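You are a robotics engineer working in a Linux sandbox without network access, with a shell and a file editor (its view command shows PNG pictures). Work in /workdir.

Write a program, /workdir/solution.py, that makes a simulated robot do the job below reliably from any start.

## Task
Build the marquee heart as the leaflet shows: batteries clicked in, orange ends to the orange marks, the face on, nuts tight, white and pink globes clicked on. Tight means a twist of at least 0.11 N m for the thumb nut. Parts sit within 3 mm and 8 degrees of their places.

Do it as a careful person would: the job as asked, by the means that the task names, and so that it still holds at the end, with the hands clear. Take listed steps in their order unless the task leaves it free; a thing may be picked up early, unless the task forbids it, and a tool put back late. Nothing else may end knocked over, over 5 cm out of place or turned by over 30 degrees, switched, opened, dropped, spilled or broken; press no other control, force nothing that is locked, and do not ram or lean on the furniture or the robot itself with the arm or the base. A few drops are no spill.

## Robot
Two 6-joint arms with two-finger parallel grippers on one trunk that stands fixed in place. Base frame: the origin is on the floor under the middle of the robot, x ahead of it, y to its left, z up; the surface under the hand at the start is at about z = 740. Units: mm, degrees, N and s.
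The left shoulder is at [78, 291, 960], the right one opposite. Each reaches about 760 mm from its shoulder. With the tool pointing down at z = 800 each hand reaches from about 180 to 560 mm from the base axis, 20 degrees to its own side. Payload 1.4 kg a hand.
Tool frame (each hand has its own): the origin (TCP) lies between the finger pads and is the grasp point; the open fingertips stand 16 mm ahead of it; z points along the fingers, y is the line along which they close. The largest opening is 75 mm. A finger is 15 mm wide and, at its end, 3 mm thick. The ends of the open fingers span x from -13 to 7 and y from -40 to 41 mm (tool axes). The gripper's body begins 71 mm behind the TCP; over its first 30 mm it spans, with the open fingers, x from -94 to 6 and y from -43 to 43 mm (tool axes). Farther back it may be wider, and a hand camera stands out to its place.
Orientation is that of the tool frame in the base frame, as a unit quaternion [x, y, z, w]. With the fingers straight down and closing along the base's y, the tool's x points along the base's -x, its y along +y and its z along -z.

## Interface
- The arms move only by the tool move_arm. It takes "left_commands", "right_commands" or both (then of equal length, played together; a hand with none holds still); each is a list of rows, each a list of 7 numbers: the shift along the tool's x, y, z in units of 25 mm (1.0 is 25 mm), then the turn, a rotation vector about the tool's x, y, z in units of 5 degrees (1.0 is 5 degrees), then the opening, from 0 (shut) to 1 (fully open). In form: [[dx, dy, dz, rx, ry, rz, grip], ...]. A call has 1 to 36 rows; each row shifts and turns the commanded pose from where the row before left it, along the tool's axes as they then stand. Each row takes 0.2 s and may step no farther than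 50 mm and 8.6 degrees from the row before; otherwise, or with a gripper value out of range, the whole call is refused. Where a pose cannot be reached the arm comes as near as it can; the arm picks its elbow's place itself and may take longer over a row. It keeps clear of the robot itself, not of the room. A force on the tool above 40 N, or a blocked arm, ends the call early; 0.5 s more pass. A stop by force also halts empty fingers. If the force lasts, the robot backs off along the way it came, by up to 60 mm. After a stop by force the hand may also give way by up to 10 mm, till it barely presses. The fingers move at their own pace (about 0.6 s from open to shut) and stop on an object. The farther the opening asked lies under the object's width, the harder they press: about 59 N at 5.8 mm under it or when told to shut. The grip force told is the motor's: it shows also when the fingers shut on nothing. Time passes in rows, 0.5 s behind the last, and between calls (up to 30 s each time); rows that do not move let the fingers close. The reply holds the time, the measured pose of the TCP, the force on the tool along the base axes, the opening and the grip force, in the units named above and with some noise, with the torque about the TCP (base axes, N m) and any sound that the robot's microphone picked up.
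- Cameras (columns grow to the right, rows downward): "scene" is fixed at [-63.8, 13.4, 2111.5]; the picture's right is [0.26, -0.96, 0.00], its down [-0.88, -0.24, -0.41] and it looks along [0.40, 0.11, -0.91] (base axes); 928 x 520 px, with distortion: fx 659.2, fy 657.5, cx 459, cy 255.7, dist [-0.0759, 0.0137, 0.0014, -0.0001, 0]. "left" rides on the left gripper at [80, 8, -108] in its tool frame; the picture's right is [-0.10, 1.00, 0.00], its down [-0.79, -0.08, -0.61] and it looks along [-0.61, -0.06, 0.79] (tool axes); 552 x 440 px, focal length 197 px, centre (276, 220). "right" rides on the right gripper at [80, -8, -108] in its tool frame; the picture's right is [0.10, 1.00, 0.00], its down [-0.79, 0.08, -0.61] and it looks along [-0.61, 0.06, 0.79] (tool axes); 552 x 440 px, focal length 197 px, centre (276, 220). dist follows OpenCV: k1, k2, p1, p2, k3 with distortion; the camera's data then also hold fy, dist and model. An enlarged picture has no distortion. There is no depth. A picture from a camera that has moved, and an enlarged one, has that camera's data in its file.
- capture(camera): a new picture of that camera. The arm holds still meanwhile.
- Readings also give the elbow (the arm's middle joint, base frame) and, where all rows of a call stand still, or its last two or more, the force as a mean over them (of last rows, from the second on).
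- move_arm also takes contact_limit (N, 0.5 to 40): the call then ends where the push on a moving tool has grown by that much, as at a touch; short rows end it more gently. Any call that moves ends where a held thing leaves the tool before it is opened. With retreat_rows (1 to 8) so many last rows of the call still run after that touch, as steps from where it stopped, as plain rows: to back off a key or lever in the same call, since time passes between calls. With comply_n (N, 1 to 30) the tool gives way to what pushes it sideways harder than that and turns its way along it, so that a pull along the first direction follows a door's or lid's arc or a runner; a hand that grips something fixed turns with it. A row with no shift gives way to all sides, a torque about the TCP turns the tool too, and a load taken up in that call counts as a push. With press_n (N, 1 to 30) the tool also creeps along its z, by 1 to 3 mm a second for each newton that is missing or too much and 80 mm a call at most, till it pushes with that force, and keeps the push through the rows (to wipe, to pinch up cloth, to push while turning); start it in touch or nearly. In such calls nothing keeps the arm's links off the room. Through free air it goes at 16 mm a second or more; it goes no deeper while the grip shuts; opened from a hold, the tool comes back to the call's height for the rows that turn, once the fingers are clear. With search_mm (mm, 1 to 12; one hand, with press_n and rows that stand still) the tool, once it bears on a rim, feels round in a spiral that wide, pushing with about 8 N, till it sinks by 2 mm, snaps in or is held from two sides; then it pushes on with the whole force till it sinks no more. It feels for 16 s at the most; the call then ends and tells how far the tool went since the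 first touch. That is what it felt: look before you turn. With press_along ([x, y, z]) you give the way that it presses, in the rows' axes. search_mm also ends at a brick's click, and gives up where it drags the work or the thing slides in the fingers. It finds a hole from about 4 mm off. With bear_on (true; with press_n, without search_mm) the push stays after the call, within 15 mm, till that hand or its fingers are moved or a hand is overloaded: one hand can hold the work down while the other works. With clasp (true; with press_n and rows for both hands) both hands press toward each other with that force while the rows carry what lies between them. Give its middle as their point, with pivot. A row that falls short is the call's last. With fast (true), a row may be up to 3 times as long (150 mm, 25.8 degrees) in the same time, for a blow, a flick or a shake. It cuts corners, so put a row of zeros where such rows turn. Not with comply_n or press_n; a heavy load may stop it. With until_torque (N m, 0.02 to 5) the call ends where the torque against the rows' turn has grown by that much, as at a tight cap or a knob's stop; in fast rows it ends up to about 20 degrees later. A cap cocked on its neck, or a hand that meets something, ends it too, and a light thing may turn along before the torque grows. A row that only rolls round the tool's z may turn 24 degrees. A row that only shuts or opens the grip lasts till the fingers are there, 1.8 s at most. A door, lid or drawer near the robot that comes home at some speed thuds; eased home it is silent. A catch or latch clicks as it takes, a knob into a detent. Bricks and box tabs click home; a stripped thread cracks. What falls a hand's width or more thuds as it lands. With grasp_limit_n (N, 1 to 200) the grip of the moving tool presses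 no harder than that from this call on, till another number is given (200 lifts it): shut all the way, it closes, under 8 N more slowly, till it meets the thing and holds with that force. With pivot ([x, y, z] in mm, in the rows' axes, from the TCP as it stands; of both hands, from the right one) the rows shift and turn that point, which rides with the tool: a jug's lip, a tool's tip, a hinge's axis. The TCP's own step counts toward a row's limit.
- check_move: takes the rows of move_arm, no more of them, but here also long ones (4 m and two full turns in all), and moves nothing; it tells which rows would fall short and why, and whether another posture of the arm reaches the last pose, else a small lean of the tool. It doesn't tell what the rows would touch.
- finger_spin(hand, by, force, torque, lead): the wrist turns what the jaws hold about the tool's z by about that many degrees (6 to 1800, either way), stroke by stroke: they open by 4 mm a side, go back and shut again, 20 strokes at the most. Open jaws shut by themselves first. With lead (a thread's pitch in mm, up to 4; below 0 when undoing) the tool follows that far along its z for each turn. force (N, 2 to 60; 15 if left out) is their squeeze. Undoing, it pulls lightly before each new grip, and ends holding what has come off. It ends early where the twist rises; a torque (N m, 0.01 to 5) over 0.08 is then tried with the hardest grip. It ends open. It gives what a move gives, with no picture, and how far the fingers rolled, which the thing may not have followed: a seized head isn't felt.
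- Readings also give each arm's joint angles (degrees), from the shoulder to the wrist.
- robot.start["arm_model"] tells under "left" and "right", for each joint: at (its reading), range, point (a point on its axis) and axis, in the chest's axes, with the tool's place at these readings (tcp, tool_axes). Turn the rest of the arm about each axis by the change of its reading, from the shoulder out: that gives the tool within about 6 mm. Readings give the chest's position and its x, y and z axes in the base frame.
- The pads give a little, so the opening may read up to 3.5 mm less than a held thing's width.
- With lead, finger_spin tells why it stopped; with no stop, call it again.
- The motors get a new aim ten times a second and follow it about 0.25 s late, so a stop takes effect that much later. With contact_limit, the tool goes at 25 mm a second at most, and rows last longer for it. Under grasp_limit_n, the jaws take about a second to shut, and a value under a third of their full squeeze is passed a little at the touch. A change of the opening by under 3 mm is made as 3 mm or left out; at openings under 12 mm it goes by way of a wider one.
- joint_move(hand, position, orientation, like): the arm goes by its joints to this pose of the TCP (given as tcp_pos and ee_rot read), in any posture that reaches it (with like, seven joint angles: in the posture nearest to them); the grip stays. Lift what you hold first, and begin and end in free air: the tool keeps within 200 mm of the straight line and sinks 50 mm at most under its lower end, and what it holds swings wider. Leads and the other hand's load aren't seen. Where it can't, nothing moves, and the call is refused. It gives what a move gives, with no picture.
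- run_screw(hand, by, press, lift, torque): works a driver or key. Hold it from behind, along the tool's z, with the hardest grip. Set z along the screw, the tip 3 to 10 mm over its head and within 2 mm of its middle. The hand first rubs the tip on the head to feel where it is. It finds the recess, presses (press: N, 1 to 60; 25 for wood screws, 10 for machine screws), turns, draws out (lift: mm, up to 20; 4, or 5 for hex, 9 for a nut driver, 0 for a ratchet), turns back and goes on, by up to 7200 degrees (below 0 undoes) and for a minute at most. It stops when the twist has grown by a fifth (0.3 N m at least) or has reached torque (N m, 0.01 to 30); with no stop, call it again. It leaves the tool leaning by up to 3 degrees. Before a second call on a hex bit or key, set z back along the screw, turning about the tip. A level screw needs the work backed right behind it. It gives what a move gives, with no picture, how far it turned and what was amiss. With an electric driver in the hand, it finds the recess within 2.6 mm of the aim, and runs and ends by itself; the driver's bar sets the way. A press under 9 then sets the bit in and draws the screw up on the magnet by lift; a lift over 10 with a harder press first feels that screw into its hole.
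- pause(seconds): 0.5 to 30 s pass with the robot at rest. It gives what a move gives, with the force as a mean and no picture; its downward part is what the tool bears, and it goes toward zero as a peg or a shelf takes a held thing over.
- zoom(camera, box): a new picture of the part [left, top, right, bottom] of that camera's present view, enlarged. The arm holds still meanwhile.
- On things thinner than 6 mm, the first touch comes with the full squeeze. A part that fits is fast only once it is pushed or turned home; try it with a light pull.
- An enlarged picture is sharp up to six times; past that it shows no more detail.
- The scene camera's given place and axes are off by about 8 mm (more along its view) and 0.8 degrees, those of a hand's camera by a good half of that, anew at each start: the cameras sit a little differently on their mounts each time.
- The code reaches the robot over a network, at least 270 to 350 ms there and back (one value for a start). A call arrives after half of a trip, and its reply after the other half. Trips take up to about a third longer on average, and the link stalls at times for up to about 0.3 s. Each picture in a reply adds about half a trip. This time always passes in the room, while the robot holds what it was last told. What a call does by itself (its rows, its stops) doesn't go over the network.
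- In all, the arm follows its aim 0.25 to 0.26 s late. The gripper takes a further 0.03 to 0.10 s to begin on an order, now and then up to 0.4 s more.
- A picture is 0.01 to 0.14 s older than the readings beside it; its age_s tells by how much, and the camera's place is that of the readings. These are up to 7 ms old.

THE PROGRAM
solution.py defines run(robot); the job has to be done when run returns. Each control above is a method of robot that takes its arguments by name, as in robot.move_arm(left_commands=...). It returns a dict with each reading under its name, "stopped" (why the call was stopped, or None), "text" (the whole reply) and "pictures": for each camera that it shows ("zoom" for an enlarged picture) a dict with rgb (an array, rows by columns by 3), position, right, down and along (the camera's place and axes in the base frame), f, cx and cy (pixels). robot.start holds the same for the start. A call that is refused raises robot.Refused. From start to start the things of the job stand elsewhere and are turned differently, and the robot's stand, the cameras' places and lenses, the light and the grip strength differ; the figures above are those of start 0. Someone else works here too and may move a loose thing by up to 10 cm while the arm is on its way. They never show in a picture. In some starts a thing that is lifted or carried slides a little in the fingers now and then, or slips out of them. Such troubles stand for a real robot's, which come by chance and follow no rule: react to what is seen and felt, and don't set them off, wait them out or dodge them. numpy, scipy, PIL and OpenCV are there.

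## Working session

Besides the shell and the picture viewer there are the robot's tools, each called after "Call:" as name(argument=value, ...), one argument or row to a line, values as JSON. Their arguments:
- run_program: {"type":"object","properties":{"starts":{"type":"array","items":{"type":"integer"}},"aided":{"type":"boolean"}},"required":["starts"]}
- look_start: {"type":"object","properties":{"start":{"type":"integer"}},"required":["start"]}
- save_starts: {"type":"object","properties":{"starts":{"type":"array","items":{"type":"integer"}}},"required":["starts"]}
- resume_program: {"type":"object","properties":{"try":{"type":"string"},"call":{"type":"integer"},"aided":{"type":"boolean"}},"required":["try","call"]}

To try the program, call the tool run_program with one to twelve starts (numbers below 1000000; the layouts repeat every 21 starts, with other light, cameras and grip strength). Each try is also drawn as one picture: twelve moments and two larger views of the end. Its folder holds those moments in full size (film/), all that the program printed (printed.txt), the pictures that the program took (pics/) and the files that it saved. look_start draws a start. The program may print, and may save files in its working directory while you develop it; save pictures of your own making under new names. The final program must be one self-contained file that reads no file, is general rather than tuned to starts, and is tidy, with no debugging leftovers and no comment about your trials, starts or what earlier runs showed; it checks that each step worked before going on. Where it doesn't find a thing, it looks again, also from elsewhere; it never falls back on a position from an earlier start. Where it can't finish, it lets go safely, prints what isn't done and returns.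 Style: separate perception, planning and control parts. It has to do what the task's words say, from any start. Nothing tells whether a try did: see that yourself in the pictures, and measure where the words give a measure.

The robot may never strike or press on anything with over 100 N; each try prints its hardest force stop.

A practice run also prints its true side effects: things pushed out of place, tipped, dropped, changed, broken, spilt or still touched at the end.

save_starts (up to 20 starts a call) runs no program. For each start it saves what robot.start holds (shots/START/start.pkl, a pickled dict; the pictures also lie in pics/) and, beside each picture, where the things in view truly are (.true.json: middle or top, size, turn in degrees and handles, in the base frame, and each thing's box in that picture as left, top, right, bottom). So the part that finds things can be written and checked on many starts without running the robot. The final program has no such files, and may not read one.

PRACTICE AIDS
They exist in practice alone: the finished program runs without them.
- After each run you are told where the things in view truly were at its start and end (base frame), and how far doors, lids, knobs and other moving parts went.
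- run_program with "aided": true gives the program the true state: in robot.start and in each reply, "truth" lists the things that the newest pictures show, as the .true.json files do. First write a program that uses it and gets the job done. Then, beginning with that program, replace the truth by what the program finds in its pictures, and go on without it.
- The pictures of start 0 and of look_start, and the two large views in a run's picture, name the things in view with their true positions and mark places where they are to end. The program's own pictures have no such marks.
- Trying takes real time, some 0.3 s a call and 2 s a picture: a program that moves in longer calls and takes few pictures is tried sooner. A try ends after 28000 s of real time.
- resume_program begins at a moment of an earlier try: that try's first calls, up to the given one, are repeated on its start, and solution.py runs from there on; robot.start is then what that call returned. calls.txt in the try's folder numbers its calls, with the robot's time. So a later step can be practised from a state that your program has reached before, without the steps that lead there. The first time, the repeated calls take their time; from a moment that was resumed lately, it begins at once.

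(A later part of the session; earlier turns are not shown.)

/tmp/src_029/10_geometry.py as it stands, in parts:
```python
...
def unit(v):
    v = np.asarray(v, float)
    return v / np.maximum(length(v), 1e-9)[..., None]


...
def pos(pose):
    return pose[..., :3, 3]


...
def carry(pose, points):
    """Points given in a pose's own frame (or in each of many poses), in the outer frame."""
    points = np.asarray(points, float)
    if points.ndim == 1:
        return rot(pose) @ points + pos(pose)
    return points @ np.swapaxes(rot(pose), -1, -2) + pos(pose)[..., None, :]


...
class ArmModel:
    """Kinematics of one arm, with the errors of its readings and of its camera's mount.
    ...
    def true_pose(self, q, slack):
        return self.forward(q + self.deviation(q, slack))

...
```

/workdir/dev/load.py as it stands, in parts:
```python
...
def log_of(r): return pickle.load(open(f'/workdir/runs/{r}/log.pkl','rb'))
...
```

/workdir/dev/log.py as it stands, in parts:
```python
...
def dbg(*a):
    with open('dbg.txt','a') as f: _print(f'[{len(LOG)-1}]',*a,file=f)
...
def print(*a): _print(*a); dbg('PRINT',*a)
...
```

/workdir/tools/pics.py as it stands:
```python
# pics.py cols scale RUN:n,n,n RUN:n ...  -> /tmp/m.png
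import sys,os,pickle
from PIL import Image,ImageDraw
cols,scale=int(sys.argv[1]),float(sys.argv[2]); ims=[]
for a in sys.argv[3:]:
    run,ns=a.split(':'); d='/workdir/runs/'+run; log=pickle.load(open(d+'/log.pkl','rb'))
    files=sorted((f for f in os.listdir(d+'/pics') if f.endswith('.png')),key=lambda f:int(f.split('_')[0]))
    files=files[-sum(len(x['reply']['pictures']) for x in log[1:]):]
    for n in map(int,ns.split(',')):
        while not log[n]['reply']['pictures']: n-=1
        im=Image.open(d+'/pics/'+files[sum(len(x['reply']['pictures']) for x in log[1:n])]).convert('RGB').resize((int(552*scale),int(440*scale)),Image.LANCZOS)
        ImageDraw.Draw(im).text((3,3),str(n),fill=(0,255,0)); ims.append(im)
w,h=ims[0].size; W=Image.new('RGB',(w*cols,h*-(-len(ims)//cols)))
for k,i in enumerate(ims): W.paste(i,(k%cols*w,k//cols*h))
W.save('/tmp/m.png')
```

```bash
cd /workdir && for r in 735 738 745 752 753 759; do echo "--- $r"; grep -B12 "FAILED it isn't on its seat" runs/029_start$r/dbg.txt | cut -c1-150; done
```

```text
--- 735
[558] measure heart [-1.54  0.12 -1.   -0.03  0.11  0.06] q0.85 n273
[558] offset [2.4 0.2 7.2]
[560] hold [-0.3 -0.3  7.8] ax [-0.66 -0.01 -0.75] q1.00 n54 
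[561] measure heart [ 0.22  0.6   1.86  0.12 -0.1  -0.18] q0.85 n276
[562] offset [ 0.2  0.  17.3]
[563] offset [1.9 1.7 4.9]
[564] push [ 0.  0. -3.  0.  0.  0.] off [ 0.   0.2 -0.2] F [1.3 1.1 2.6] M [-0.06 -0.02  0.02] w 19.8
[565] hold [-0.4 -0.3  7.8] ax [-0.67 -0.   -0.75] q1.00 n54 
[566] measure heart [-0.7  -0.65 -0.82 -0.06  0.12 -0.04] q0.85 n273
[566] offset [0.4 1.  7.3]
[567] fingers 27.96 -> 27.8 0.1
[569] measure heart [ 0.04  1.06  1.14  0.05 -0.1   0.04] q0.88 n294
[570] FAILED it isn't on its seat < take_back inspect screw_nut_on persist do _do2 build run run
--- 738
[218] measure heart [ 0.44  0.32 -0.8   0.04 -0.13  0.07] q0.99 n240
[218] offset [-2.1  1.2  6.8]
[220] hold [-0.   0.6  8.2] ax [-0.33 -0.01 -0.94] q1.00 n128 
[221] measure heart [-3.22 -0.1   0.29  0.07 -0.24 -0.03] q0.99 n246
[222] offset [ 0.6  0.3 11. ]
[223] offset [0.7 0.2 8.6]
[224] push [ 0.  0. -3.  0.  0.  0.] off [0.6 0.2 0.6] F [ 1.6 -1.2  4.2] M [0.04 0.05 0.  ] w 19.7
[225] hold [1.  0.7 9.8] ax [-0.31 -0.01 -0.95] q1.00 n128 
[226] measure heart [-0.63 -0.38 -0.57  0.02 -0.14 -0.03] q0.98 n243
[226] offset [0.5 0.6 8. ]
[227] fingers 27.96 -> 27.7 0.0
[229] measure heart [ 0.09 -0.94  0.3  -0.1  -0.07 -0.15] q0.92 n274
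[230] FAILED it isn't on its seat < take_back inspect screw_nut_on persist do _do2 build run run
--
[442] measure heart [-1.34 -0.35 -0.91 -0.2   0.27  0.01] q0.82 n227
[442] offset [3.7 2.1 7.4]
[444] hold [ 0.  -0.8  7.7] ax [-0.6  -0.01 -0.8 ] q0.98 n57 
[445] measure heart [-0.85 -0.15  0.68 -0.02  0.04 -0.63] q0.89 n231
[446] offset [ 0.4  0.3 15.6]
[447] offset [1.7 1.7 6.3]
[448] push [ 0.  0. -3.  0.  0.  0.] off [0.4 0.6 0.1] F [0.5 0.  2.7] M [0.01 0.07 0.02] w 19.7
[449] hold [ 0.1 -0.8  7.7] ax [-0.6  -0.01 -0.8 ] q1.00 n57 
[450] measure heart [-1.31  0.04 -0.87 -0.19  0.2   0.08] q0.83 n224
[450] offset [ 1.4 -0.2  7.5]
[451] fingers 27.96 -> 27.7 0.0
[453] measure heart [ 0.95  0.25  0.33  0.03  0.04 -0.06] q0.95 n276
[454] FAILED it isn't on its seat < take_back inspect screw_nut_on persist do _do2 build run run
--- 745
[521] measure heart [ 0.29  0.63 -1.49  0.02  0.37 -0.07] q1.00 n160
[521] offset [-1.6 -1.8  6.7]
[523] hold [ 0.8 -0.2  8.4] ax [-0.39 -0.   -0.92] q1.00 n121 
[524] measure heart [-0.59 -0.79  0.4   0.05  0.16  0.71] q0.99 n166
[525] offset [-0.4 -0.2 11.2]
[526] offset [1.4 1.7 5.6]
[527] push [ 0.  0. -3.  0.  0.  0.] off [ 0.   0.5 -0.2] F [-1.4 -2.   2.2] M [ 0.06 -0.04 -0.04] w 19.9
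[528] hold [ 0.8 -0.2  8.5] ax [-0.39 -0.   -0.92] q1.00 n121 
[529] measure heart [-1.27  0.12 -1.28  0.    0.35  0.05] q1.00 n155
[529] offset [1.  1.2 7.4]
[530] fingers 27.96 -> 27.6 0.1
[532] measure heart [ 0.72 -0.03  0.18  0.06  0.25  0.05] q1.00 n170
[533] FAILED it isn't on its seat < take_back inspect screw_nut_on persist do _do2 build run run
--- 752
[516] measure heart [-1.14 -0.7  -1.41 -0.14  0.19 -0.01] q0.86 n277
[516] offset [3.5 3.  6.9]
[518] hold [1.2 0.4 6.6] ax [-0.7  -0.   -0.72] q1.00 n59 
[519] measure heart [ 0.71  0.9   0.07  0.01 -0.03  0.03] q0.90 n295
[520] offset [-0.2 -0.1 12.7]
[521] offset [1.5 1.7 6.1]
[522] push [ 0.  0. -3.  0.  0.  0.] off [ 0.6  0.9 -0.2] F [-0.8  0.1  2. ] M [-0.04 -0.01 -0.02] w 19.8
[523] hold [1.2 0.5 6.5] ax [-0.7  -0.   -0.72] q0.93 n59 
[524] measure heart [-1.21 -0.06 -1.29 -0.1   0.16  0.07] q0.86 n278
[524] offset [1.4 0.8 6.9]
[525] fingers 27.96 -> 27.8 0.0
[527] measure heart [ 0.95  0.14  0.21 -0.   -0.07 -0.11] q0.93 n260
[528] FAILED it isn't on its seat < take_back inspect screw_nut_on persist do _do2 build run run
--- 753
[476] measure heart [-1.3  -0.47 -1.03 -0.12 -0.1   0.08] q0.96 n142
[476] offset [2.5 0.4 7. ]
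[478] hold [ 1.4 -0.5  8.3] ax [-0.6  -0.02 -0.8 ] q0.98 n59 
[479] measure heart [ 0.94  2.42  0.5  -0.   -0.26 -0.  ] q0.97 n150
[480] offset [ 0.6  0.9 16.6]
[481] offset [1.2 1.9 6.8]
[482] push [ 0.  0. -3.  0.  0.  0.] off [ 0.7  0.9 -0.2] F [0.4 0.6 3.3] M [-0.02  0.04 -0.06] w 19.8
[483] hold [ 1.3 -0.5  8.5] ax [-0.6  -0.02 -0.8 ] q1.00 n59 
[484] measure heart [-0.75 -0.29 -0.98 -0.11 -0.14  0.2 ] q0.96 n143
[484] offset [1.9 0.4 7.7]
[485] fingers 27.96 -> 27.8 0.0
[487] measure heart [ 0.89  0.44  0.03 -0.02 -0.27 -0.13] q0.97 n175
[488] FAILED it isn't on its seat < take_back inspect screw_nut_on persist do _do2 build run run
--- 759
[392] measure heart [-0.72 -0.56 -1.17 -0.16  0.4   0.11] q0.79 n237
[392] offset [3.5 3.1 7.3]
[394] hold [ 4.7 -0.7  7.4] ax [-0.68  0.01 -0.74] q1.00 n61 
[395] measure heart [ 1.26  0.22  0.31  0.02  0.17 -0.12] q0.88 n237
[396] offset [-0.5 -0.5 14.1]
[397] offset [1.3 2.4 6. ]
[398] push [ 0.  0. -3.  0.  0.  0.] off [0.  1.2 0. ] F [-1.7 -2.1  2.8] M [ 0.04 -0.04 -0.02] w 19.6
[399] hold [ 4.7 -0.7  7.3] ax [-0.68  0.01 -0.74] q1.00 n61 
[400] measure heart [-1.42  0.02 -1.4  -0.12  0.39  0.14] q0.82 n230
[400] offset [1.5 1.  7.3]
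[401] fingers 27.96 -> 27.6 0.0
[403] measure heart [ 1.26  0.06  0.04  0.06  0.18 -0.1 ] q0.90 n275
[404] FAILED it isn't on its seat < take_back inspect screw_nut_on persist do _do2 build run run
```

```bash
cd /workdir; diff /tmp/src_027/50_job.py src/50_job.py | head -120; cat > tools/nutseat.py <<'P'
import glob,re,sys,numpy as np
num=lambda s:np.array(re.findall(r'-?\d+\.?\d*',s),float)
for d in sorted(sum((glob.glob(f'/workdir/runs/{b}_*') for b in sys.argv[1:]),[])):
    L=open(d+'/dbg.txt').read().split('\n'); step=''; out=[]; offs=[]
    for i,l in enumerate(L):
        if '=====' in l: step=l
        if 'nut' not in step: continue
        if ' offset ' in l and 'measure heart' in L[i-1] and 'push' in L[i-3]:
            o=num(l.split('offset')[1]); offs.append(f'{o[0]:.1f},{o[1]:.1f},{o[2]:.1f}')
            if 'fingers' in L[i+1]:
                res=[x for x in L[i+1:i+6] if 'inspect' in x or 'FAILED' in x]
                out.append(' > '.join(offs[-3:])+f' n{len(offs)} '+('FELL' if any('FAILED' in x for x in res) else f"ok{num(res[0].split('inspect')[1])[2]:.1f}")); offs=[]
    print(d[-3:],' || '.join(out))
P
python tools/nutseat.py 027 029
```

```text
192c192
<         sources = [Station(self.models, grip, pose) for pose in starting_poses(thing)]
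---
>         sources = [Station(self.models, grip, pose, misses=thing.misses) for pose in starting_poses(thing)]
239c239
<             thing.views = {}
---
>             thing.views, thing.misses = {}, (*thing.misses, tool)
403,407d402
<     def touch_down(self, tool, point, allowance=ORIGIN):
<         """Lowers the held part till it bears lightly on something."""
<         self.slide(shifted(tool, allowance - 2 * Z), 2, touching=True)
<         self.arm.push(shifted(tool, self.offset_from(tool, point)[2] * Z), pos(self.hold), downward(1.5, 3))
< 
423c418,421
<             self.touch_down(tool, point, allowance)
---
>             self.slide(shifted(tool, allowance - 2 * Z), 2, touching=True)
>             self.arm.push(shifted(tool, self.offset_from(tool, point)[2] * Z), pos(self.hold), downward(1.5, 3))
>             if aside < 3:  # finer than the readings can tell
>                 tool = self.take_aim(planned, seat, point)
425c423
<             if offset[2] < entered and length(offset[:2]) < aside + 2 * attempt:
---
>             if offset[2] < entered and length(offset[:2]) < aside * (1 + attempt / 3):
507,517d504
<     def set_nut_on(self, step):
<         """Sets a nut on its stud, and lets go when it is seen to be in the middle."""
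<         planned, hub = self.fetch("nut", step.seat), -HUB_END * Z
<         self.offer(planned, step.seat, hub, 12, 9, 3.1)
<         for tolerance in (1.1, 1.2, 1.4, 1.6, 1.8):
<             tool = self.take_aim(planned, step.seat, hub)
<             if length(self.offset_from(tool, hub)[:2]) < tolerance:
<                 break
<             self.touch_down(tool, hub)
<         self.leave(step)
< 
520c507,508
<             self.set_nut_on(step)
---
>             self.offer(self.fetch("nut", step.seat), step.seat, -HUB_END * Z, 12, 9, 1.2)
>             self.leave(step)
529c517
<         """Turns a nut down from a height over its seat, stroke by stroke, till it has twice been felt tight."""
---
>         """Turns a nut down from a height over its seat till it has felt firm in two strokes, or tight in more."""
538c526
<         box, twist, times_tight = self.measure_box(), 0, 0
---
>         box, twist, evidence = self.measure_box(), 0, 0
540c528
<             while times_tight < 2:
---
>             while evidence < 2:
553c541
<                 times_tight += twist > (TIGHT if must_be_down else FIRM)
---
>                 evidence += twist > TIGHT if must_be_down else np.interp(twist, (TIGHT, FIRM), (0, 1)) ** 2
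630 
633 
634 
635 0.0,-2.8,6.0 > 0.0,-2.6,6.0 > -0.2,0.1,5.3 n3 ok4.2
636 -0.5,-2.8,5.5 > -0.4,-2.7,5.5 > -0.0,-0.1,4.9 n8 ok4.2
638 
639 2.1,-1.4,5.9 > 2.0,-1.1,5.9 > -0.3,0.4,5.3 n3 ok4.0
641 
642 
643 
644 
650 
735 0.1,-0.2,4.7 n1 ok4.4 || -0.2,0.3,4.5 n1 ok4.4 || 0.9,2.8,7.2 > 2.4,0.2,7.2 > 0.4,1.0,7.3 n4 FELL || -0.0,0.3,4.2 n1 ok3.4
736 0.7,-2.1,4.5 > -0.6,0.1,3.8 n2 ok4.3 || 0.1,0.4,4.4 n1 ok4.2 || -0.5,0.1,4.0 n1 ok3.7
737 3.1,1.4,6.8 > 0.1,-0.6,5.8 n2 ok5.1 || -0.1,0.3,4.2 n1 ok4.9 || 2.1,-1.5,4.4 > 2.8,0.1,4.4 > 0.2,0.6,3.8 n4 ok4.4
738 -2.1,1.2,6.8 > 0.5,0.6,8.0 n2 FELL || -0.2,-0.9,6.2 n1 ok4.5 || 2.5,1.6,7.1 > 3.7,2.1,7.4 > 1.4,-0.2,7.5 n3 FELL || 0.1,0.4,4.4 n1 ok4.7 || -0.2,-0.3,4.2 n1 ok3.9
742 0.2,0.2,3.4 n1 ok3.2 || 0.3,-2.7,5.3 > 0.3,0.6,4.1 n2 ok4.6 || -3.2,0.1,6.8 > -3.1,0.2,6.9 > -3.0,0.2,6.9 n6 ok5.3
745 -0.3,-0.0,4.1 n1 ok4.1 || 0.0,-0.4,4.7 n1 ok4.3 || 2.0,1.6,8.1 > -1.6,-1.8,6.7 > 1.0,1.2,7.4 n4 FELL || 0.2,0.4,4.8 n1 ok4.3
746 0.0,0.2,5.1 n1 ok3.7 || -0.0,-0.3,4.5 n1 ok4.5 || 0.3,-0.3,4.2 n1 ok4.1
748 -2.5,-0.7,5.1 > 3.0,1.9,6.1 > -2.8,-0.7,5.1 n6 ok5.6 || -0.4,-0.4,4.2 n1 ok4.1 || -0.0,0.0,4.8 n1 ok4.3
751 0.4,0.4,3.6 n1 ok4.4 || -0.3,-0.1,4.0 n1 ok4.7 || 0.1,-0.1,5.0 n1 ok5.2
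752 0.2,0.4,4.2 n1 ok3.3 || 0.1,-0.7,5.9 n1 ok3.9 || -2.2,-2.3,6.0 > 3.5,3.0,6.9 > 1.4,0.8,6.9 n5 FELL || 0.2,0.5,4.2 n1 ok3.9
753 0.2,0.3,5.1 n1 ok4.2 || -0.6,0.1,4.9 n1 ok3.7 || -1.0,-2.5,6.0 > 2.5,0.4,7.0 > 1.9,0.4,7.7 n3 FELL || -0.1,2.8,6.4 > 0.0,-0.5,5.8 n2 ok5.2
759 -0.4,-0.7,5.8 n1 ok4.8 || 5.3,3.9,2.4 > 3.5,3.1,7.3 > 1.5,1.0,7.3 n6 FELL || -1.6,3.2,5.3 > 0.1,0.2,4.8 n2 ok4.8 || -0.2,-0.4,3.9 n1 ok4.9
```

```bash
cd /workdir && sed -i "s/and 'push' in L\[i-3\]:/and ('push' in L[i-3] or 'push' in L[i-4]):/" tools/nutseat.py && python tools/nutseat.py 027; grep -A75 "===== nut 1" runs/029_start748/dbg.txt | sed -n 18,75p | cut -c1-140
```

```text
630 0.1,0.1,5.4 n1 ok5.0 || -0.1,-0.2,4.7 n1 ok4.4 || -0.1,0.5,4.1 n1 ok4.7
633 0.3,0.6,3.8 n1 ok4.2 || 3.2,3.2,7.3 > 2.9,2.8,7.2 > -0.5,-0.4,4.1 n7 ok4.7 || -0.3,-0.4,3.8 n1 ok4.3
634 -0.0,-0.2,4.6 n1 ok4.2 || 0.0,-0.3,5.4 n1 ok4.6 || -0.2,-0.4,5.4 n1 ok3.8
635 0.2,-0.0,4.8 n1 ok4.2 || 0.0,-2.8,6.0 > 0.0,-2.6,6.0 > -0.2,0.1,5.3 n4 ok4.2 || 0.2,-0.3,5.0 n1 ok4.4
636 0.1,0.4,4.7 n1 ok4.9 || -2.3,1.3,5.7 > -2.3,1.2,5.7 > 0.1,0.0,5.0 n6 ok4.8 || -0.5,-2.8,5.5 > -0.4,-2.7,5.5 > -0.0,-0.1,4.9 n5 ok4.2
638 -0.4,0.1,4.3 n1 ok4.7 || 0.1,-0.7,5.2 n1 ok4.6 || 0.3,-0.4,4.2 n1 ok3.7
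639 2.1,-1.4,5.9 > 2.0,-1.1,5.9 > -0.3,0.4,5.3 n4 ok4.0 || -0.4,0.1,4.3 n1 ok4.0
641 0.3,-0.2,4.6 n1 ok3.8 || 0.3,-0.6,4.5 n1 ok4.9 || 0.7,-0.3,12.5 > -0.2,-0.0,5.5 n2 ok4.8
642 -0.2,-0.3,3.9 n1 ok4.2 || -2.2,-2.0,6.2 > -2.3,-2.1,6.3 > -0.3,-0.5,4.2 n6 ok4.4
643 0.1,0.3,5.1 n1 ok4.3 || 0.1,0.3,4.5 n1 ok4.7 || -0.0,-0.5,4.2 n1 ok3.7
644 0.2,0.4,4.3 n1 ok4.1
650 -0.3,0.1,5.3 n1 ok4.6 || 0.3,0.4,4.2 n1 ok3.8 || -0.0,-0.0,4.9 n1 ok4.3
[198] measure heart [-6.37  2.04 -0.33  0.03  0.05 -0.68] q0.91 n269
[199] offset [-0.9  1.3 10.7]
[200] offset [ 0.1  0.4 10.3]
[201] offset [0.8 1.7 4.1]
[202] push [ 0.  0. -3.  0.  0.  0.] off [0.6 1.2 0.2] F [-1.7 -0.7  3.2] M [ 0.08 -0.12 -0.02] w 19.8
[203] hold [ 0.9 -0.8  8.2] ax [-0.71 -0.01 -0.7 ] q0.95 n56 
[204] measure heart [ 0.75  1.94 -1.24 -0.17  0.36  0.3 ] q0.88 n239
[204] offset [-1.6 -0.6  5.4]
[206] hold [ 1.  -0.8  8.1] ax [-0.71 -0.01 -0.7 ] q0.82 n56 
[207] measure heart [-5.31  2.4  -0.25  0.04  0.04 -1.58] q0.93 n265
[208] offset [ 1.1  0.3 10.9]
[209] offset [4.1 2.1 4.9]
[210] push [ 0.  0. -3.  0.  0.  0.] off [3.5 0.9 0.5] F [1.4 0.2 2.4] M [ 0.04  0.01 -0.02] w 19.8
[211] hold [ 1.1 -0.8  7.8] ax [-0.71 -0.01 -0.7 ] q1.00 n56 
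[212] measure heart [-0.37 -0.87 -1.26 -0.15  0.35  0.08] q0.86 n227
[212] offset [2.5 2.  6.2]
[214] hold [ 1.2 -0.8  7.7] ax [-0.72 -0.01 -0.7 ] q0.84 n56 
[215] measure heart [ 0.34  0.39 -0.2  -0.02  0.03 -0.1 ] q0.93 n275
[216] offset [-0.  -0.9 10.5]
[217] offset [0.6 0.6 3.7]
[218] push [ 0.  0. -3.  0.  0.  0.] off [ 0.3 -0.3  0.7] F [-1.8 -1.1  3.1] M [ 0.15 -0.1  -0.04] w 19.8
[219] hold [ 1.  -0.9  7.5] ax [-0.72 -0.   -0.69] q0.95 n55 
[220] measure heart [ 1.59  0.71 -0.95 -0.16  0.43  0.17] q0.87 n227
[220] offset [-2.5 -0.7  5.1]
[222] hold [ 1.1 -0.9  7.4] ax [-0.73 -0.   -0.69] q0.82 n55 
[223] measure heart [-7.27  3.63 -0.29  0.02  0.03 -2.02] q0.81 n267
[224] offset [ 0.8 -0.6 12.5]
[225] offset [4.9 2.2 4.7]
[226] push [ 0.  0. -3.  0.  0.  0.] off [4.1 0.5 0.8] F [ 1.4 -0.4 -1.2] M [ 0.07 -0.06  0.02] w 19.8
[227] hold [ 1.2 -0.9  7.3] ax [-0.73  0.   -0.69] q1.00 n55 
[228] measure heart [-0.28 -1.38 -0.91 -0.14  0.42 -0.06] q0.84 n225
[228] offset [3.  1.9 6.1]
[230] hold [ 1.2 -0.8  7.2] ax [-0.73  0.   -0.68] q0.82 n55 
[231] measure heart [-0.03  0.1  -0.15 -0.02  0.04 -0.13] q0.82 n264
[232] offset [-0.2 -1.  11.7]
[233] offset [-0.1  1.6  3.8]
[234] push [ 0.  0. -3.  0.  0.  0.] off [-0.4  0.4  0.5] F [-2.4 -2.6  4.3] M [ 0.1  -0.12  0.03] w 19.8
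[235] hold [ 1.1 -0.9  7.1] ax [-0.74  0.01 -0.68] q1.00 n55 
[236] measure heart [ 0.9   1.48 -0.91 -0.17  0.52  0.26] q0.84 n225
[236] offset [-2.8 -0.7  5.1]
[237] fingers 27.96 -> 27.7 0.0
[239] measure heart [-0.36  0.37 -0.22  0.01  0.01 -0.35] q0.85 n303
[240] inspect [ 0.3 -0.6  5.6  0.1  0.  -0.7] 
[242] push [0 0 0 0 0 0] off [1.  1.4 1.9] F [-3.1  1.3 -0.1] M [-0.02 -0.03  0.02] w 33.8
[244] settle [-0.96  0.46 -0.16] [0.14 0.16 0.1 ]
[245] measure heart [-0.08 -1.55 -0.78 -0.23 -0.09 -0.15] q1.00 n255
[247] fingers 0 -> 20.2 14.4
[248] push [ 0  0 -5  0  0  0] off [-0.5  2.8 -1.5] F [2.5 0.5 4.1] M [0.   0.02 0.05] w 20.2
[249] push [0 0 0 0 0 0] off [-0.2  3.1 -0.7] F [ 2.3  0.3 -1.1] M [-0.01  0.05  0.03] w 20.2
[250] fingers 34 -> 34.0 0.1
[252] measure heart [ 0.13  0.   -0.38 -0.29 -0.11  0.04] q1.00 n256
[254] fingers 0 -> 20.2 14.3
[255] push [ 0  0 -5  0  0  0] off [-0.4  2.  -1.8] F [ 2.4 -1.7  4.5] M [0.08 0.06 0.03] w 20.0
[256] push [0 0 0 0 0 0] off [-0.2  2.4 -0.8] F [ 4.  -1.6 -0.6] M [-0.01  0.13  0.02] w 20.0
[257] fingers 34 -> 34.0 0.0
[259] measure heart [-0.3   0.14 -0.53 -0.35 -0.11  0.01] q1.00 n256
[261] fingers 0 -> 19.8 14.0
[262] push [ 0  0 -5  0  0  0] off [ 0.9 -0.2 -1.2] F [ 2.2 -0.8  4.4] M [-0.05  0.01  0.05] w 19.8
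```

```bash
cd /workdir; for r in 633 636 639 642 644; do echo "--- $r"; awk '/=====/{n=($0~/nut/)} n' runs/027_start$r/dbg.txt | awk '/measure heart/{m=1;next} /offset/&&m{printf "%s%s ",$1,substr($0,index($0,"offset")+7)} /fingers 27.96/{printf "REL "} /inspect/{if(r)print substr($0,index($0,"inspect")+8,20); r=0} /fingers 27.96/{r=1} /FAILED/{print "FAILED"} {m=0}' | tr -s ' '; done
```

```text
--- 633
[195][-0.1 0.6 12.3] [199][0.3 0.6 3.8] REL [-0.5 0.1 4.2 0.4
[342][-1.3 -1.6 9.9] [349][-0.2 -0.2 14.2] [353][2.2 1.9 7.2] [357][2.2 2.3 7.3] [361][2.8 2.8 7.3] [365][3.2 3.2 7.3] [369][2.9 2.8 7.2] REL [-3.5 1.4 4.3 -2. 
FAILED
[392][-1. 0.8 11. ] [396][-0.5 -0.4 4.1] REL [ 0.3 -0.3 4.7 -0.3
[534][-1.2 -0.3 11.7] [538][-0.3 -0.4 3.8] REL [ 0.1 -0.1 4.3 0.1
--- 636
[166][ 0.7 -0.3 12.2] [170][0.1 0.4 4.7] REL [-0.3 0.1 4.9 0.2
[307][-0.5 -0.1 12.5] [311][-2.5 1.8 5.6] [315][-2.5 1.7 5.6] [319][-2.4 1.5 5.6] [323][-2.3 1.3 5.7] [327][-2.3 1.2 5.7] REL [-2. -2.9 4.6 3.4
FAILED
[347][-0.6 0.3 10.7] [351][0.1 0. 5. ] REL [-0.3 0.3 4.8 0.2
[508][-1.8 0.3 10.5] [513][-0.8 -3.2 5.5] [517][-0.6 -3. 5.5] [521][-0.5 -2.8 5.5] [525][-0.4 -2.7 5.5] [529][-0. -0.1 4.9] REL [ 0.5 -0.2 4.2 0.2
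--- 639
FAILED
[218][-0.1 -1.2 9.4] [222][ 2.2 -1.5 5.8] [226][ 2.1 -1.4 5.9] [230][ 2. -1.1 5.9] [234][-0.3 0.4 5.3] REL [ 0.5 0.4 4. 0. 
[378][-1.1 -1.6 10.5] [383][-0.4 0.1 4.3] REL [-0.4 -0.4 4. -0.1
[526][-2.3 -3.3 7.1] [531][-0.8 -2.6 6.1] [535][-1. -2.8 6.1] [539][-1. -3. 6.2] [543][-1.1 -3.2 6.3] [547][-1.1 -3.3 6.3] REL [ 0.3 -0. 5.4 0.2
--- 642
[164][-0.2 0.6 10.9] [168][-0.2 -0.3 3.9] REL [ 0.1 -0.3 4.2 -0. 
[334][-3.7 -3.8 7.2] [339][-1.8 -1.6 6.1] [343][-2. -1.8 6.1] [347][-2.1 -1.9 6.2] [351][-2.2 -2. 6.2] [355][-2.3 -2.1 6.3] REL [ 0. -0. 5.3 0. 
[514][-0.2 -0.5 12.2] [518][-0.3 -0.5 4.2] REL [ 0.4 -0.2 4.4 -0.3
--- 644
[179][ 0.3 0.1 11.6] [183][0.2 0.4 4.3] REL [-0.5 0.2 4.1 0.5
[324][-0.9 -1.6 11.8] [329][-1.5 -1.6 6.5] [333][-1.6 -1.7 6.5] [337][-1.7 -1.8 6.6] [341][-1.8 -1.9 6.7] [345][-1.8 -1.8 6.6] REL [ 0.1 0. 5.3 -0.4
[484][-1.2 -2.1 10.9] [489][-0.8 -2.1 5.9] [493][-0.8 -2.3 5.9] [497][-0.9 -2.4 6. ] [501][-1. -2.6 6. ] [505][-1. -2.7 6.1] REL [-0.1 0.1 5.2 -0.2
```

```bash
cd /workdir && cat dev/load.py | head -60; python tools/pics.py 4 0.62 029_start735:565 029_start738:225,449 029_start745:528 029_start752:523 029_start753:483 029_start759:399 029_start748:235,227 029_start735:570 029_start738:230 029_start753:488
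```

```text
import glob as _g
for _f in sorted(_g.glob('/workdir/src/*.py')): exec(compile(open(_f).read(),_f,'exec'))
import pickle, json, time, os, sys
from PIL import Image
np.set_printoptions(precision=2,suppress=True,linewidth=200)
def load_run(run,calibrated=False):
    d='/workdir/runs/'+run; log=pickle.load(open(d+'/log.pkl','rb')); st=log[0]['reply']
    models={h:ArmModel(h,st) for h in ('left','right')}; views=[]
    for n,e in enumerate(log):
        if 'view' in e:
            if calibrated is True or calibrated is False or n in calibrated: views.append(load_view(run,log,n,None if calibrated else models))
    return log,models,views
def load_view(run,log,n,models=None):
    e=log[n]; w=e['view']; (k,p),=e['reply']['pictures'].items(); p=dict(p)
    files=sorted((f for f in os.listdir(f'/workdir/runs/{run}/pics') if f.endswith('.png')),key=lambda f:int(f.split('_')[0]))
    files=[f for f in files if int(f.split('_')[0])>0]; i=sum(len(x['reply']['pictures']) for x in log[1:n])
    p['rgb']=np.array(Image.open(f'/workdir/runs/{run}/pics/{files[i]}'))
    if models: m=models[w['hand']]
    else: m=ArmModel(w['hand'],log[0]['reply']); m.errors=w['errors']
    v=View(p,grey_of(np.array(Image.open(f'/workdir/runs/{run}/pics/000_{m.hand}.png'))),m,w['q'],w['slack'],w['opening']); v.n=n; v.tag=e['tag']; v.truth=e['reply'].get('truth'); v.run=run; return v
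def sheet(images,out,cols=3,scale=1.0):
    h,w=images[0].shape[:2]; images=[np.ascontiguousarray(i if i.ndim==3 else np.dstack([i]*3)).astype(np.uint8) for i in images]
    images=[cv2.resize(i,(int(w*scale),int(h*scale)),interpolation=cv2.INTER_AREA) for i in images]
    images+=[images[0]*0]*(-len(images)%cols)
    Image.fromarray(np.vstack([np.hstack(images[i:i+cols]) for i in range(0,len(images),cols)])).save(out)
RUNS=['011_start%d'%s for s in (0,3,8,17,26,31,35)]
def draw(v,items,others=()):
    im=np.ascontiguousarray(v.rgb.copy())
    for kind,pose in items:
        p,n,w=SHAPES[kind].edges(v,pose,others)
        for u in v.project(p): cv2.circle(im,tuple(np.round(u*8).astype(int)),8,(0,255,0),-1,cv2.LINE_AA,3)
    return im
def true_heart(log,name):
    t=[t for t in log[0]['reply']['truth'] if name in t['name']][0]
    return frame(about(Z,t['yaw']*DEG),at_height(t['centre'],TABLE))
def calib_run(r):
    log,M,V=load_run(r); S={'box':[],'face':[]}; raw=[]
    for v in V:
        if v.tag in('box','face'):
            s=find_heart(v,v.tag,pos(true_heart(log,v.tag)),120); raw.append(round(s.share,2))
            if s.share>0.5: S[v.tag].append(s)
    P=calibrate(list(M.values()),list(S.values()))
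    for v in V: v.place()
    S={k:[fit([v],SHAPES[k],p,spread_of(3,3,1,1)) for v in V if v.tag==k] for k,p in zip(S,P)}
    P=calibrate(list(M.values()),list(S.values()))
    for v in V: v.place()
    return log,M,V,S,P,raw
def cal_run(r):
    log,M,V=load_run(r); E,P=pickle.load(open('/workdir/dev/CAL.pkl','rb'))[r]
    for h in M: M[h].errors=E[h]
    for v in V: v.place()
    return log,M,V,P
CRUNS=[r for r in RUNS if not r.endswith('t8')]
import io,zlib,re
def thaw(f):
    class U(pickle.Unpickler):
        def persistent_load(s,k): return None if k=='@robot' else {} if k=='@list' else globals()[k]
    return U(io.BytesIO(zlib.decompress(open('/workdir/runs/'+f if f[0]!='/' else f,'rb').read()))).load()
def states(r): return sorted(_g.glob(f'/workdir/runs/{r}/state_*'),key=lambda f:int(f.split('_')[-1][:-4]))
def log_of(r): return pickle.load(open(f'/workdir/runs/{r}/log.pkl','rb'))
```

View /tmp/m.png

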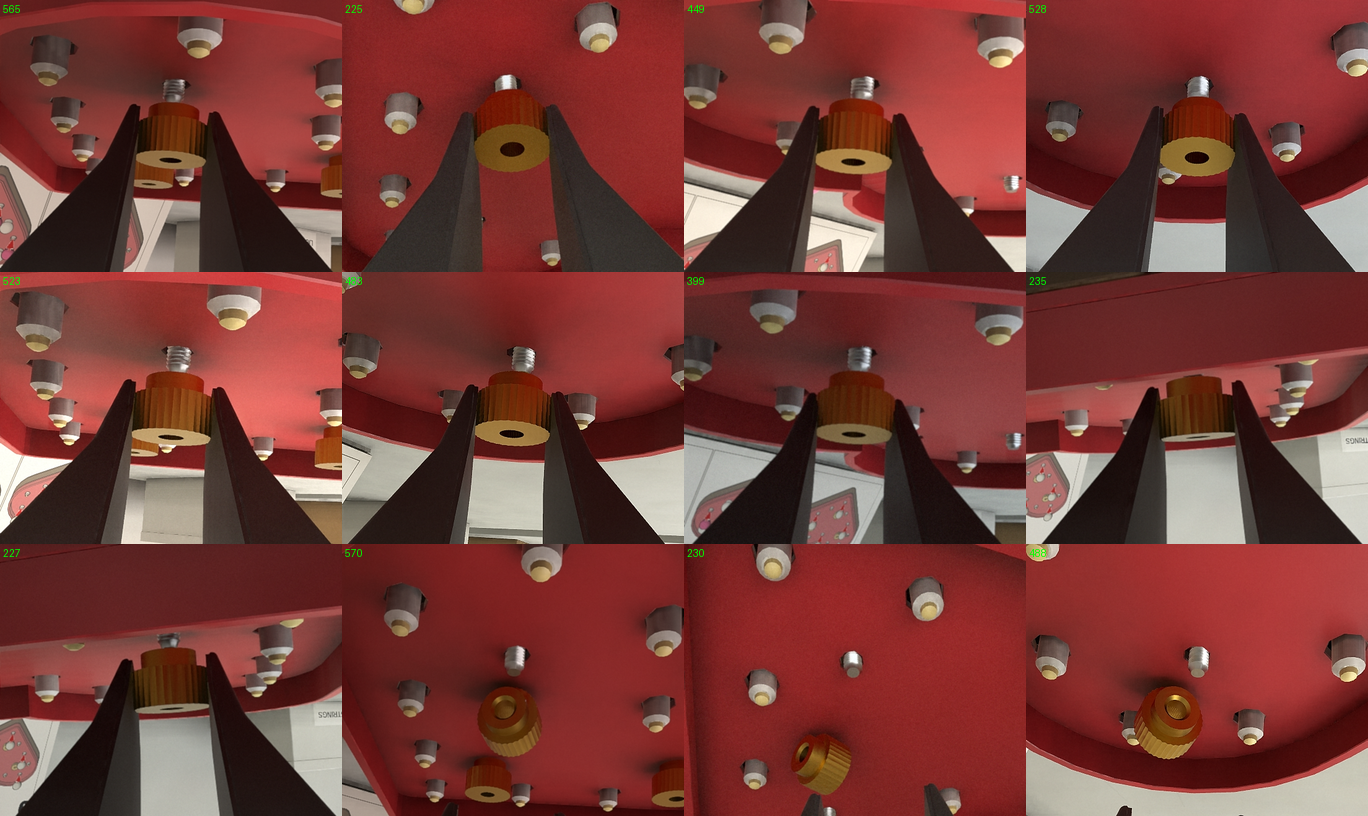

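```bash
cd /workdir && cat > /tmp/ns.py <<'P'
exec(open('/workdir/dev/load.py').read())
num=lambda s:np.array(re.findall(r'-?\d+\.?\d*',s),float)
for d in sorted(_g.glob('/workdir/runs/02[79]_*')):
    L=open(d+'/dbg.txt').read().split('\n'); step=''; offs=[]; log=None
    for i,l in enumerate(L):
        if '=====' in l: step=l
        if 'nut' not in step: continue
        if ' offset ' in l and 'measure heart' in L[i-1] and ('push' in L[i-3] or 'push' in L[i-4]):
            log=log or log_of(d.split('/')[-1])
            n=int(num(l)[0]); o=num(l.split('offset')[1]); w=log[n]['view']; m=ArmModel(w['hand'],log[0]['reply']); m.errors=w['errors']
            T=m.true_pose(w['q'],w['slack']); h=num(L[i-2].split('hold')[1]); s=carry(T,h[:3])-pos(T@m.mount); a=unit(s[:2]); el=np.degrees(np.arcsin(-unit(s)[2]))
            offs.append(f'{o[:2]@a:.1f},{a[0]*o[1]-a[1]*o[0]:.1f},{o[2]:.1f}')
        if 'fingers 27.96' in l and offs:
            res=[x for x in L[i:i+6] if 'inspect' in x or 'FAILED' in x]
            if len(offs)>1: print(d[-3:],n,w['hand'][0],f'el{el:.0f}',' > '.join(offs if '029' in d else [offs[0],offs[-1]]),'FELL' if any('FAILED' in x for x in res) else f"ok{num(res[0].split('inspect')[1])[2]:.1f}")
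            offs=[]
P
python /tmp/ns.py
```

```text
Traceback (most recent call last):
  File "/tmp/ns.py", line 10, in <module>
    n=int(num(l)[0]); o=num(l.split('offset')[1]); w=log[n]['view']; m=ArmModel(w['hand'],log[0]['reply']); m.errors=w['errors']
                                                     ~~~~~~^^^^^^^^
KeyError: 'view'
```

```bash
cd /workdir && sed -i "s/n=int(num(l)\[0\]); o=/n=int(num(L[i-1])[0]); o=/" /tmp/ns.py && python /tmp/ns.py
```

```text
633 369 r el15 -0.3,-0.0,14.2 > 4.0,0.1,7.2 FELL
635 330 r el53 2.5,-1.3,6.0 > -0.2,-0.1,5.3 ok4.2
636 327 l el57 0.6,3.0,5.6 > 0.2,2.6,5.7 FELL
636 529 l el56 3.3,0.1,5.5 > 0.1,0.0,4.9 ok4.2
639 234 r el53 2.5,0.9,5.8 > -0.5,-0.0,5.3 ok4.0
639 547 r el18 -2.7,-0.2,6.1 > -3.5,-0.2,6.3 ok5.4
641 532 r el56 -0.7,0.2,12.5 > 0.2,0.0,5.5 ok4.8
642 355 r el19 -2.4,-0.0,6.1 > -3.1,-0.0,6.3 ok5.3
644 345 r el32 -2.2,0.0,6.5 > -2.5,0.1,6.6 ok5.3
644 505 r el18 -2.2,-0.1,5.9 > -2.9,-0.1,6.1 ok5.2
735 566 r el14 4.7,-0.7,6.5 > 2.6,1.4,7.2 > 1.9,-1.5,7.2 > 1.0,0.4,7.3 FELL
736 203 r el62 -1.3,1.8,4.5 > 0.6,0.1,3.8 ok4.3
737 175 l el54 1.8,-2.9,6.8 > -0.6,-0.2,5.8 ok5.1
737 489 l el69 1.7,-2.4,4.3 > -0.9,-2.4,4.4 > 0.8,-2.7,4.4 > 0.6,-0.0,3.8 ok4.4
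738 226 l el36 -2.4,0.1,6.8 > 0.2,0.8,8.0 FELL
738 450 r el19 2.9,-0.8,7.1 > 4.0,-1.3,7.4 > 0.8,-1.2,7.5 FELL
742 348 l el59 -2.4,-1.3,5.3 > 0.7,-0.0,4.1 ok4.6
742 544 l el29 -2.8,-0.0,6.5 > -3.1,0.1,6.7 > -3.2,0.1,6.9 > -3.2,-0.0,6.8 > -3.1,0.0,6.9 > -3.0,0.0,6.9 ok5.3
745 529 r el31 -1.0,2.5,7.3 > 2.5,-0.4,8.1 > -2.4,-0.0,6.7 > 1.6,0.1,7.4 FELL
748 236 l el7 -1.7,0.5,5.2 > -1.7,0.3,5.4 > 3.2,0.4,6.2 > -2.5,0.7,5.1 > 3.6,0.1,6.1 > -2.8,0.9,5.1 ok5.6
752 524 r el12 -2.5,-0.0,5.8 > 2.5,-2.4,6.8 > -3.2,0.0,6.0 > 4.6,-0.5,6.9 > 1.5,-0.5,6.9 FELL
753 484 r el19 -2.7,-0.1,6.0 > 1.4,-2.1,7.0 > 1.1,-1.6,7.7 FELL
753 571 l el53 2.7,0.9,6.4 > -0.5,-0.1,5.8 ok5.2
759 400 r el15 -1.9,-0.0,5.8 > 3.2,-1.1,7.1 > 3.3,-0.2,7.3 > 6.5,-1.2,2.4 > 4.7,-0.4,7.3 > 1.8,-0.4,7.3 FELL
759 459 l el56 2.5,2.5,5.3 > 0.2,-0.0,4.8 ok4.8
```

```bash
cd /workdir; cat > /tmp/ns2.py <<'P'
exec(open('/workdir/dev/load.py').read())
num=lambda s:np.array(re.findall(r'-?\d+\.?\d*',s),float)
R=[]
for d in sorted(_g.glob('/workdir/runs/02[79]_*')):
    L=open(d+'/dbg.txt').read().split('\n'); step=''; log=None; holds=[]; first=True
    for i,l in enumerate(L):
        if '=====' in l: step=l
        if 'nut' not in step: continue
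        if 'fingers 0' in l: holds=[]; first=True
        if '] hold' in l: holds.append(num(l.split('hold')[1]))
        if first and ' offset ' in l and 'measure heart' in L[i-1] and ('push' in L[i-3] or 'push' in L[i-4]):
            log=log or log_of(d.split('/')[-1]); first=False
            n=int(num(L[i-1])[0]); o=num(l.split('offset')[1]); w=log[n]['view']; m=ArmModel(w['hand'],log[0]['reply']); m.errors=w['errors']
            T=m.true_pose(w['q'],w['slack']); h=holds[-1]; s=carry(T,h[:3])-pos(T@m.mount); a=unit(s[:2]); el=np.degrees(np.arcsin(-unit(s)[2]))
            ray=unit(h[:3]-pos(m.mount))
            R.append((el,f"{d[-12:]} {n} {w['hand'][0]} el{el:.0f} {o[:2]@a:.1f},{a[0]*o[1]-a[1]*o[0]:.1f},{o[2]:.1f} depth {[round(float((x[:3]-(0,0,10.5))@ray),1) for x in (holds[0],holds[-1])]} n{h[7]:.0f}"))
for r in sorted(R): print(r[1])
P
python /tmp/ns2.py
```

```text
029_start748 195 l el10 -1.7,0.5,5.2 depth [-1.4, -1.9] n56
029_start735 542 r el12 4.7,-0.7,6.5 depth [-1.6, -2.0] n55
029_start752 490 r el13 -2.5,-0.0,5.8 depth [-2.1, -2.7] n61
029_start759 354 r el14 -1.9,-0.0,5.8 depth [-2.2, -3.3] n61
027_start633 348 r el17 -0.3,-0.0,14.2 depth [-2.1, -2.7] n54
029_start738 434 r el18 2.9,-0.8,7.1 depth [-1.3, -1.7] n59
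027_start642 339 r el19 -2.4,-0.0,6.1 depth [-0.7, -1.3] n55
029_start753 467 r el19 -2.7,-0.1,6.0 depth [-1.2, -2.2] n59
027_start639 531 r el19 -2.7,-0.2,6.1 depth [-1.3, -1.9] n59
027_start644 489 r el19 -2.2,-0.1,5.9 depth [-2.6, -3.4] n59
029_start742 492 l el24 -2.8,-0.0,6.5 depth [-1.5, -2.5] n117
029_start745 521 r el32 -2.4,-0.0,6.7 depth [-1.7, -2.1] n121
029_start745 473 r el33 -1.0,2.5,7.3 depth [-2.0, -2.2] n122
027_start644 329 r el34 -2.2,0.0,6.5 depth [-2.1, -2.6] n130
029_start738 218 l el37 -2.4,0.1,6.8 depth [-1.9, -1.8] n127
029_start738 279 l el49 -0.9,-0.1,6.2 depth [-2.1, -2.6] n138
029_start759 211 l el50 -0.8,0.1,5.8 depth [-1.4, -1.7] n145
029_start752 332 l el52 -0.7,-0.2,5.9 depth [-1.1, -1.3] n131
029_start742 340 l el53 -2.4,-1.3,5.3 depth [-1.5, -1.3] n121
029_start753 562 l el53 2.7,0.9,6.4 depth [-0.3, -0.9] n127
027_start634 867 l el53 -0.4,0.0,5.4 depth [1.9, 1.9] n137
027_start635 318 r el53 2.5,-1.3,6.0 depth [0.3, 0.0] n142
027_start634 382 l el53 -0.3,-0.1,5.4 depth [1.6, 1.8] n142
027_start639 222 r el53 2.5,0.9,5.8 depth [0.6, 0.6] n137
027_start643 206 l el53 -0.3,-0.0,5.1 depth [-0.2, -0.4] n137
029_start748 538 l el54 0.0,-0.0,4.8 depth [0.4, 0.3] n138
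029_start737 167 l el54 1.8,-2.9,6.8 depth [1.5, 3.1] n131
027_start634 217 l el54 0.2,0.1,4.6 depth [-2.4, -3.1] n140
029_start753 168 l el54 0.4,-0.0,5.1 depth [-0.9, -1.1] n123
027_start635 170 r el55 0.1,0.1,4.8 depth [-1.7, -2.0] n137
027_start638 206 r el55 0.4,0.1,4.3 depth [-0.1, -0.2] n130
027_start644 183 l el55 0.4,0.0,4.3 depth [-1.8, -2.3] n130
027_start641 198 r el55 0.4,0.1,4.6 depth [-2.4, -3.2] n127
027_start636 513 l el56 3.3,0.1,5.5 depth [-0.9, -0.4] n129
027_start650 487 l el56 0.0,0.0,4.9 depth [1.1, 1.6] n124
029_start759 451 l el56 2.5,2.5,5.3 depth [-1.0, -1.2] n129
027_start641 527 r el56 -0.7,0.2,12.5 depth [0.9, 1.4] n131
027_start636 351 l el57 0.0,-0.1,5.0 depth [-1.8, -2.0] n125
029_start745 714 l el57 0.4,-0.1,4.8 depth [0.1, 0.0] n126
027_start636 311 l el57 0.6,3.0,5.6 depth [2.2, 2.8] n128
027_start636 170 l el58 0.4,0.1,4.7 depth [1.4, 1.5] n127
029_start752 561 l el60 0.5,-0.0,4.2 depth [0.6, 0.4] n121
027_start630 438 l el60 0.2,0.0,4.7 depth [0.9, 0.9] n131
027_start639 383 r el61 0.4,0.0,4.3 depth [-0.2, -0.1] n127
029_start748 376 l el61 0.6,-0.0,4.2 depth [0.5, 0.3] n134
029_start736 195 r el62 -1.3,1.8,4.5 depth [0.5, 0.5] n126
027_start633 199 l el62 0.7,-0.0,3.8 depth [-0.5, -1.0] n124
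029_start745 327 r el62 0.4,-0.1,4.7 depth [-0.4, -0.3] n127
029_start735 395 l el62 0.3,0.1,4.5 depth [4.4, 4.8] n134
029_start753 315 r el62 0.6,0.1,4.9 depth [-0.4, -0.3] n125
027_start630 600 l el62 0.5,0.1,4.1 depth [2.0, 2.2] n133
029_start736 496 r el62 0.5,-0.1,4.0 depth [0.3, 0.3] n127
027_start643 348 l el62 0.3,-0.0,4.5 depth [-1.0, -1.0] n128
027_start638 352 r el63 0.7,-0.2,5.2 depth [-1.0, -1.5] n118
027_start650 322 l el63 0.5,-0.1,4.2 depth [0.6, 0.6] n122
027_start633 396 l el63 0.6,0.0,4.1 depth [0.6, 0.5] n126
027_start643 506 l el63 0.5,0.2,4.2 depth [0.2, 0.2] n128
029_start738 506 l el63 0.4,-0.0,4.4 depth [-0.7, -1.3] n131
027_start642 518 l el64 0.6,0.1,4.2 depth [-1.9, -2.5] n133
029_start736 348 l el64 0.4,0.0,4.4 depth [-2.2, -2.2] n130
027_start641 374 r el64 0.7,-0.0,4.5 depth [-1.0, -1.6] n127
029_start746 223 r el64 -0.2,0.1,5.1 depth [-1.2, 4.8] n134
027_start635 475 r el69 0.4,0.0,5.0 depth [0.6, 0.1] n131
029_start746 559 r el69 0.4,0.1,4.2 depth [1.1, 0.7] n129
029_start752 170 l el69 0.4,-0.1,4.2 depth [0.7, 0.7] n123
029_start737 320 l el70 0.3,0.1,4.2 depth [0.3, 0.1] n123
027_start638 497 r el70 0.5,0.1,4.2 depth [0.8, 0.4] n119
029_start737 463 l el70 1.7,-2.4,4.3 depth [-0.1, -0.4] n121
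029_start746 394 r el70 0.3,-0.1,4.5 depth [2.2, 2.5] n133
027_start633 538 l el70 0.5,0.0,3.8 depth [0.8, 0.6] n126
029_start759 604 l el70 0.4,0.2,3.9 depth [-1.8, -2.5] n130
029_start738 648 l el71 0.4,0.0,4.2 depth [-1.3, -0.9] n129
029_start735 680 l el72 0.3,-0.0,4.2 depth [1.3, 1.3] n134
027_start642 168 l el72 0.4,0.0,3.9 depth [2.0, 2.1] n133
029_start751 196 l el72 0.5,0.1,3.6 depth [0.4, -0.1] n124
027_start630 244 l el73 0.1,-0.1,5.4 depth [0.7, 1.3] n135
029_start735 208 l el76 -0.2,-0.1,4.7 depth [0.8, 1.0] n83
029_start742 197 l el77 0.3,-0.0,3.4 depth [-0.0, -0.9] n77
029_start751 541 r el78 -0.1,0.1,5.0 depth [0.4, 0.1] n78
029_start751 385 r el79 0.3,0.1,4.0 depth [0.7, -0.4] n78
029_start745 182 r el81 0.3,0.0,4.1 depth [5.0, 4.6] n79
027_start650 171 l el84 0.3,-0.1,5.3 depth [1.5, 0.4] n76
```

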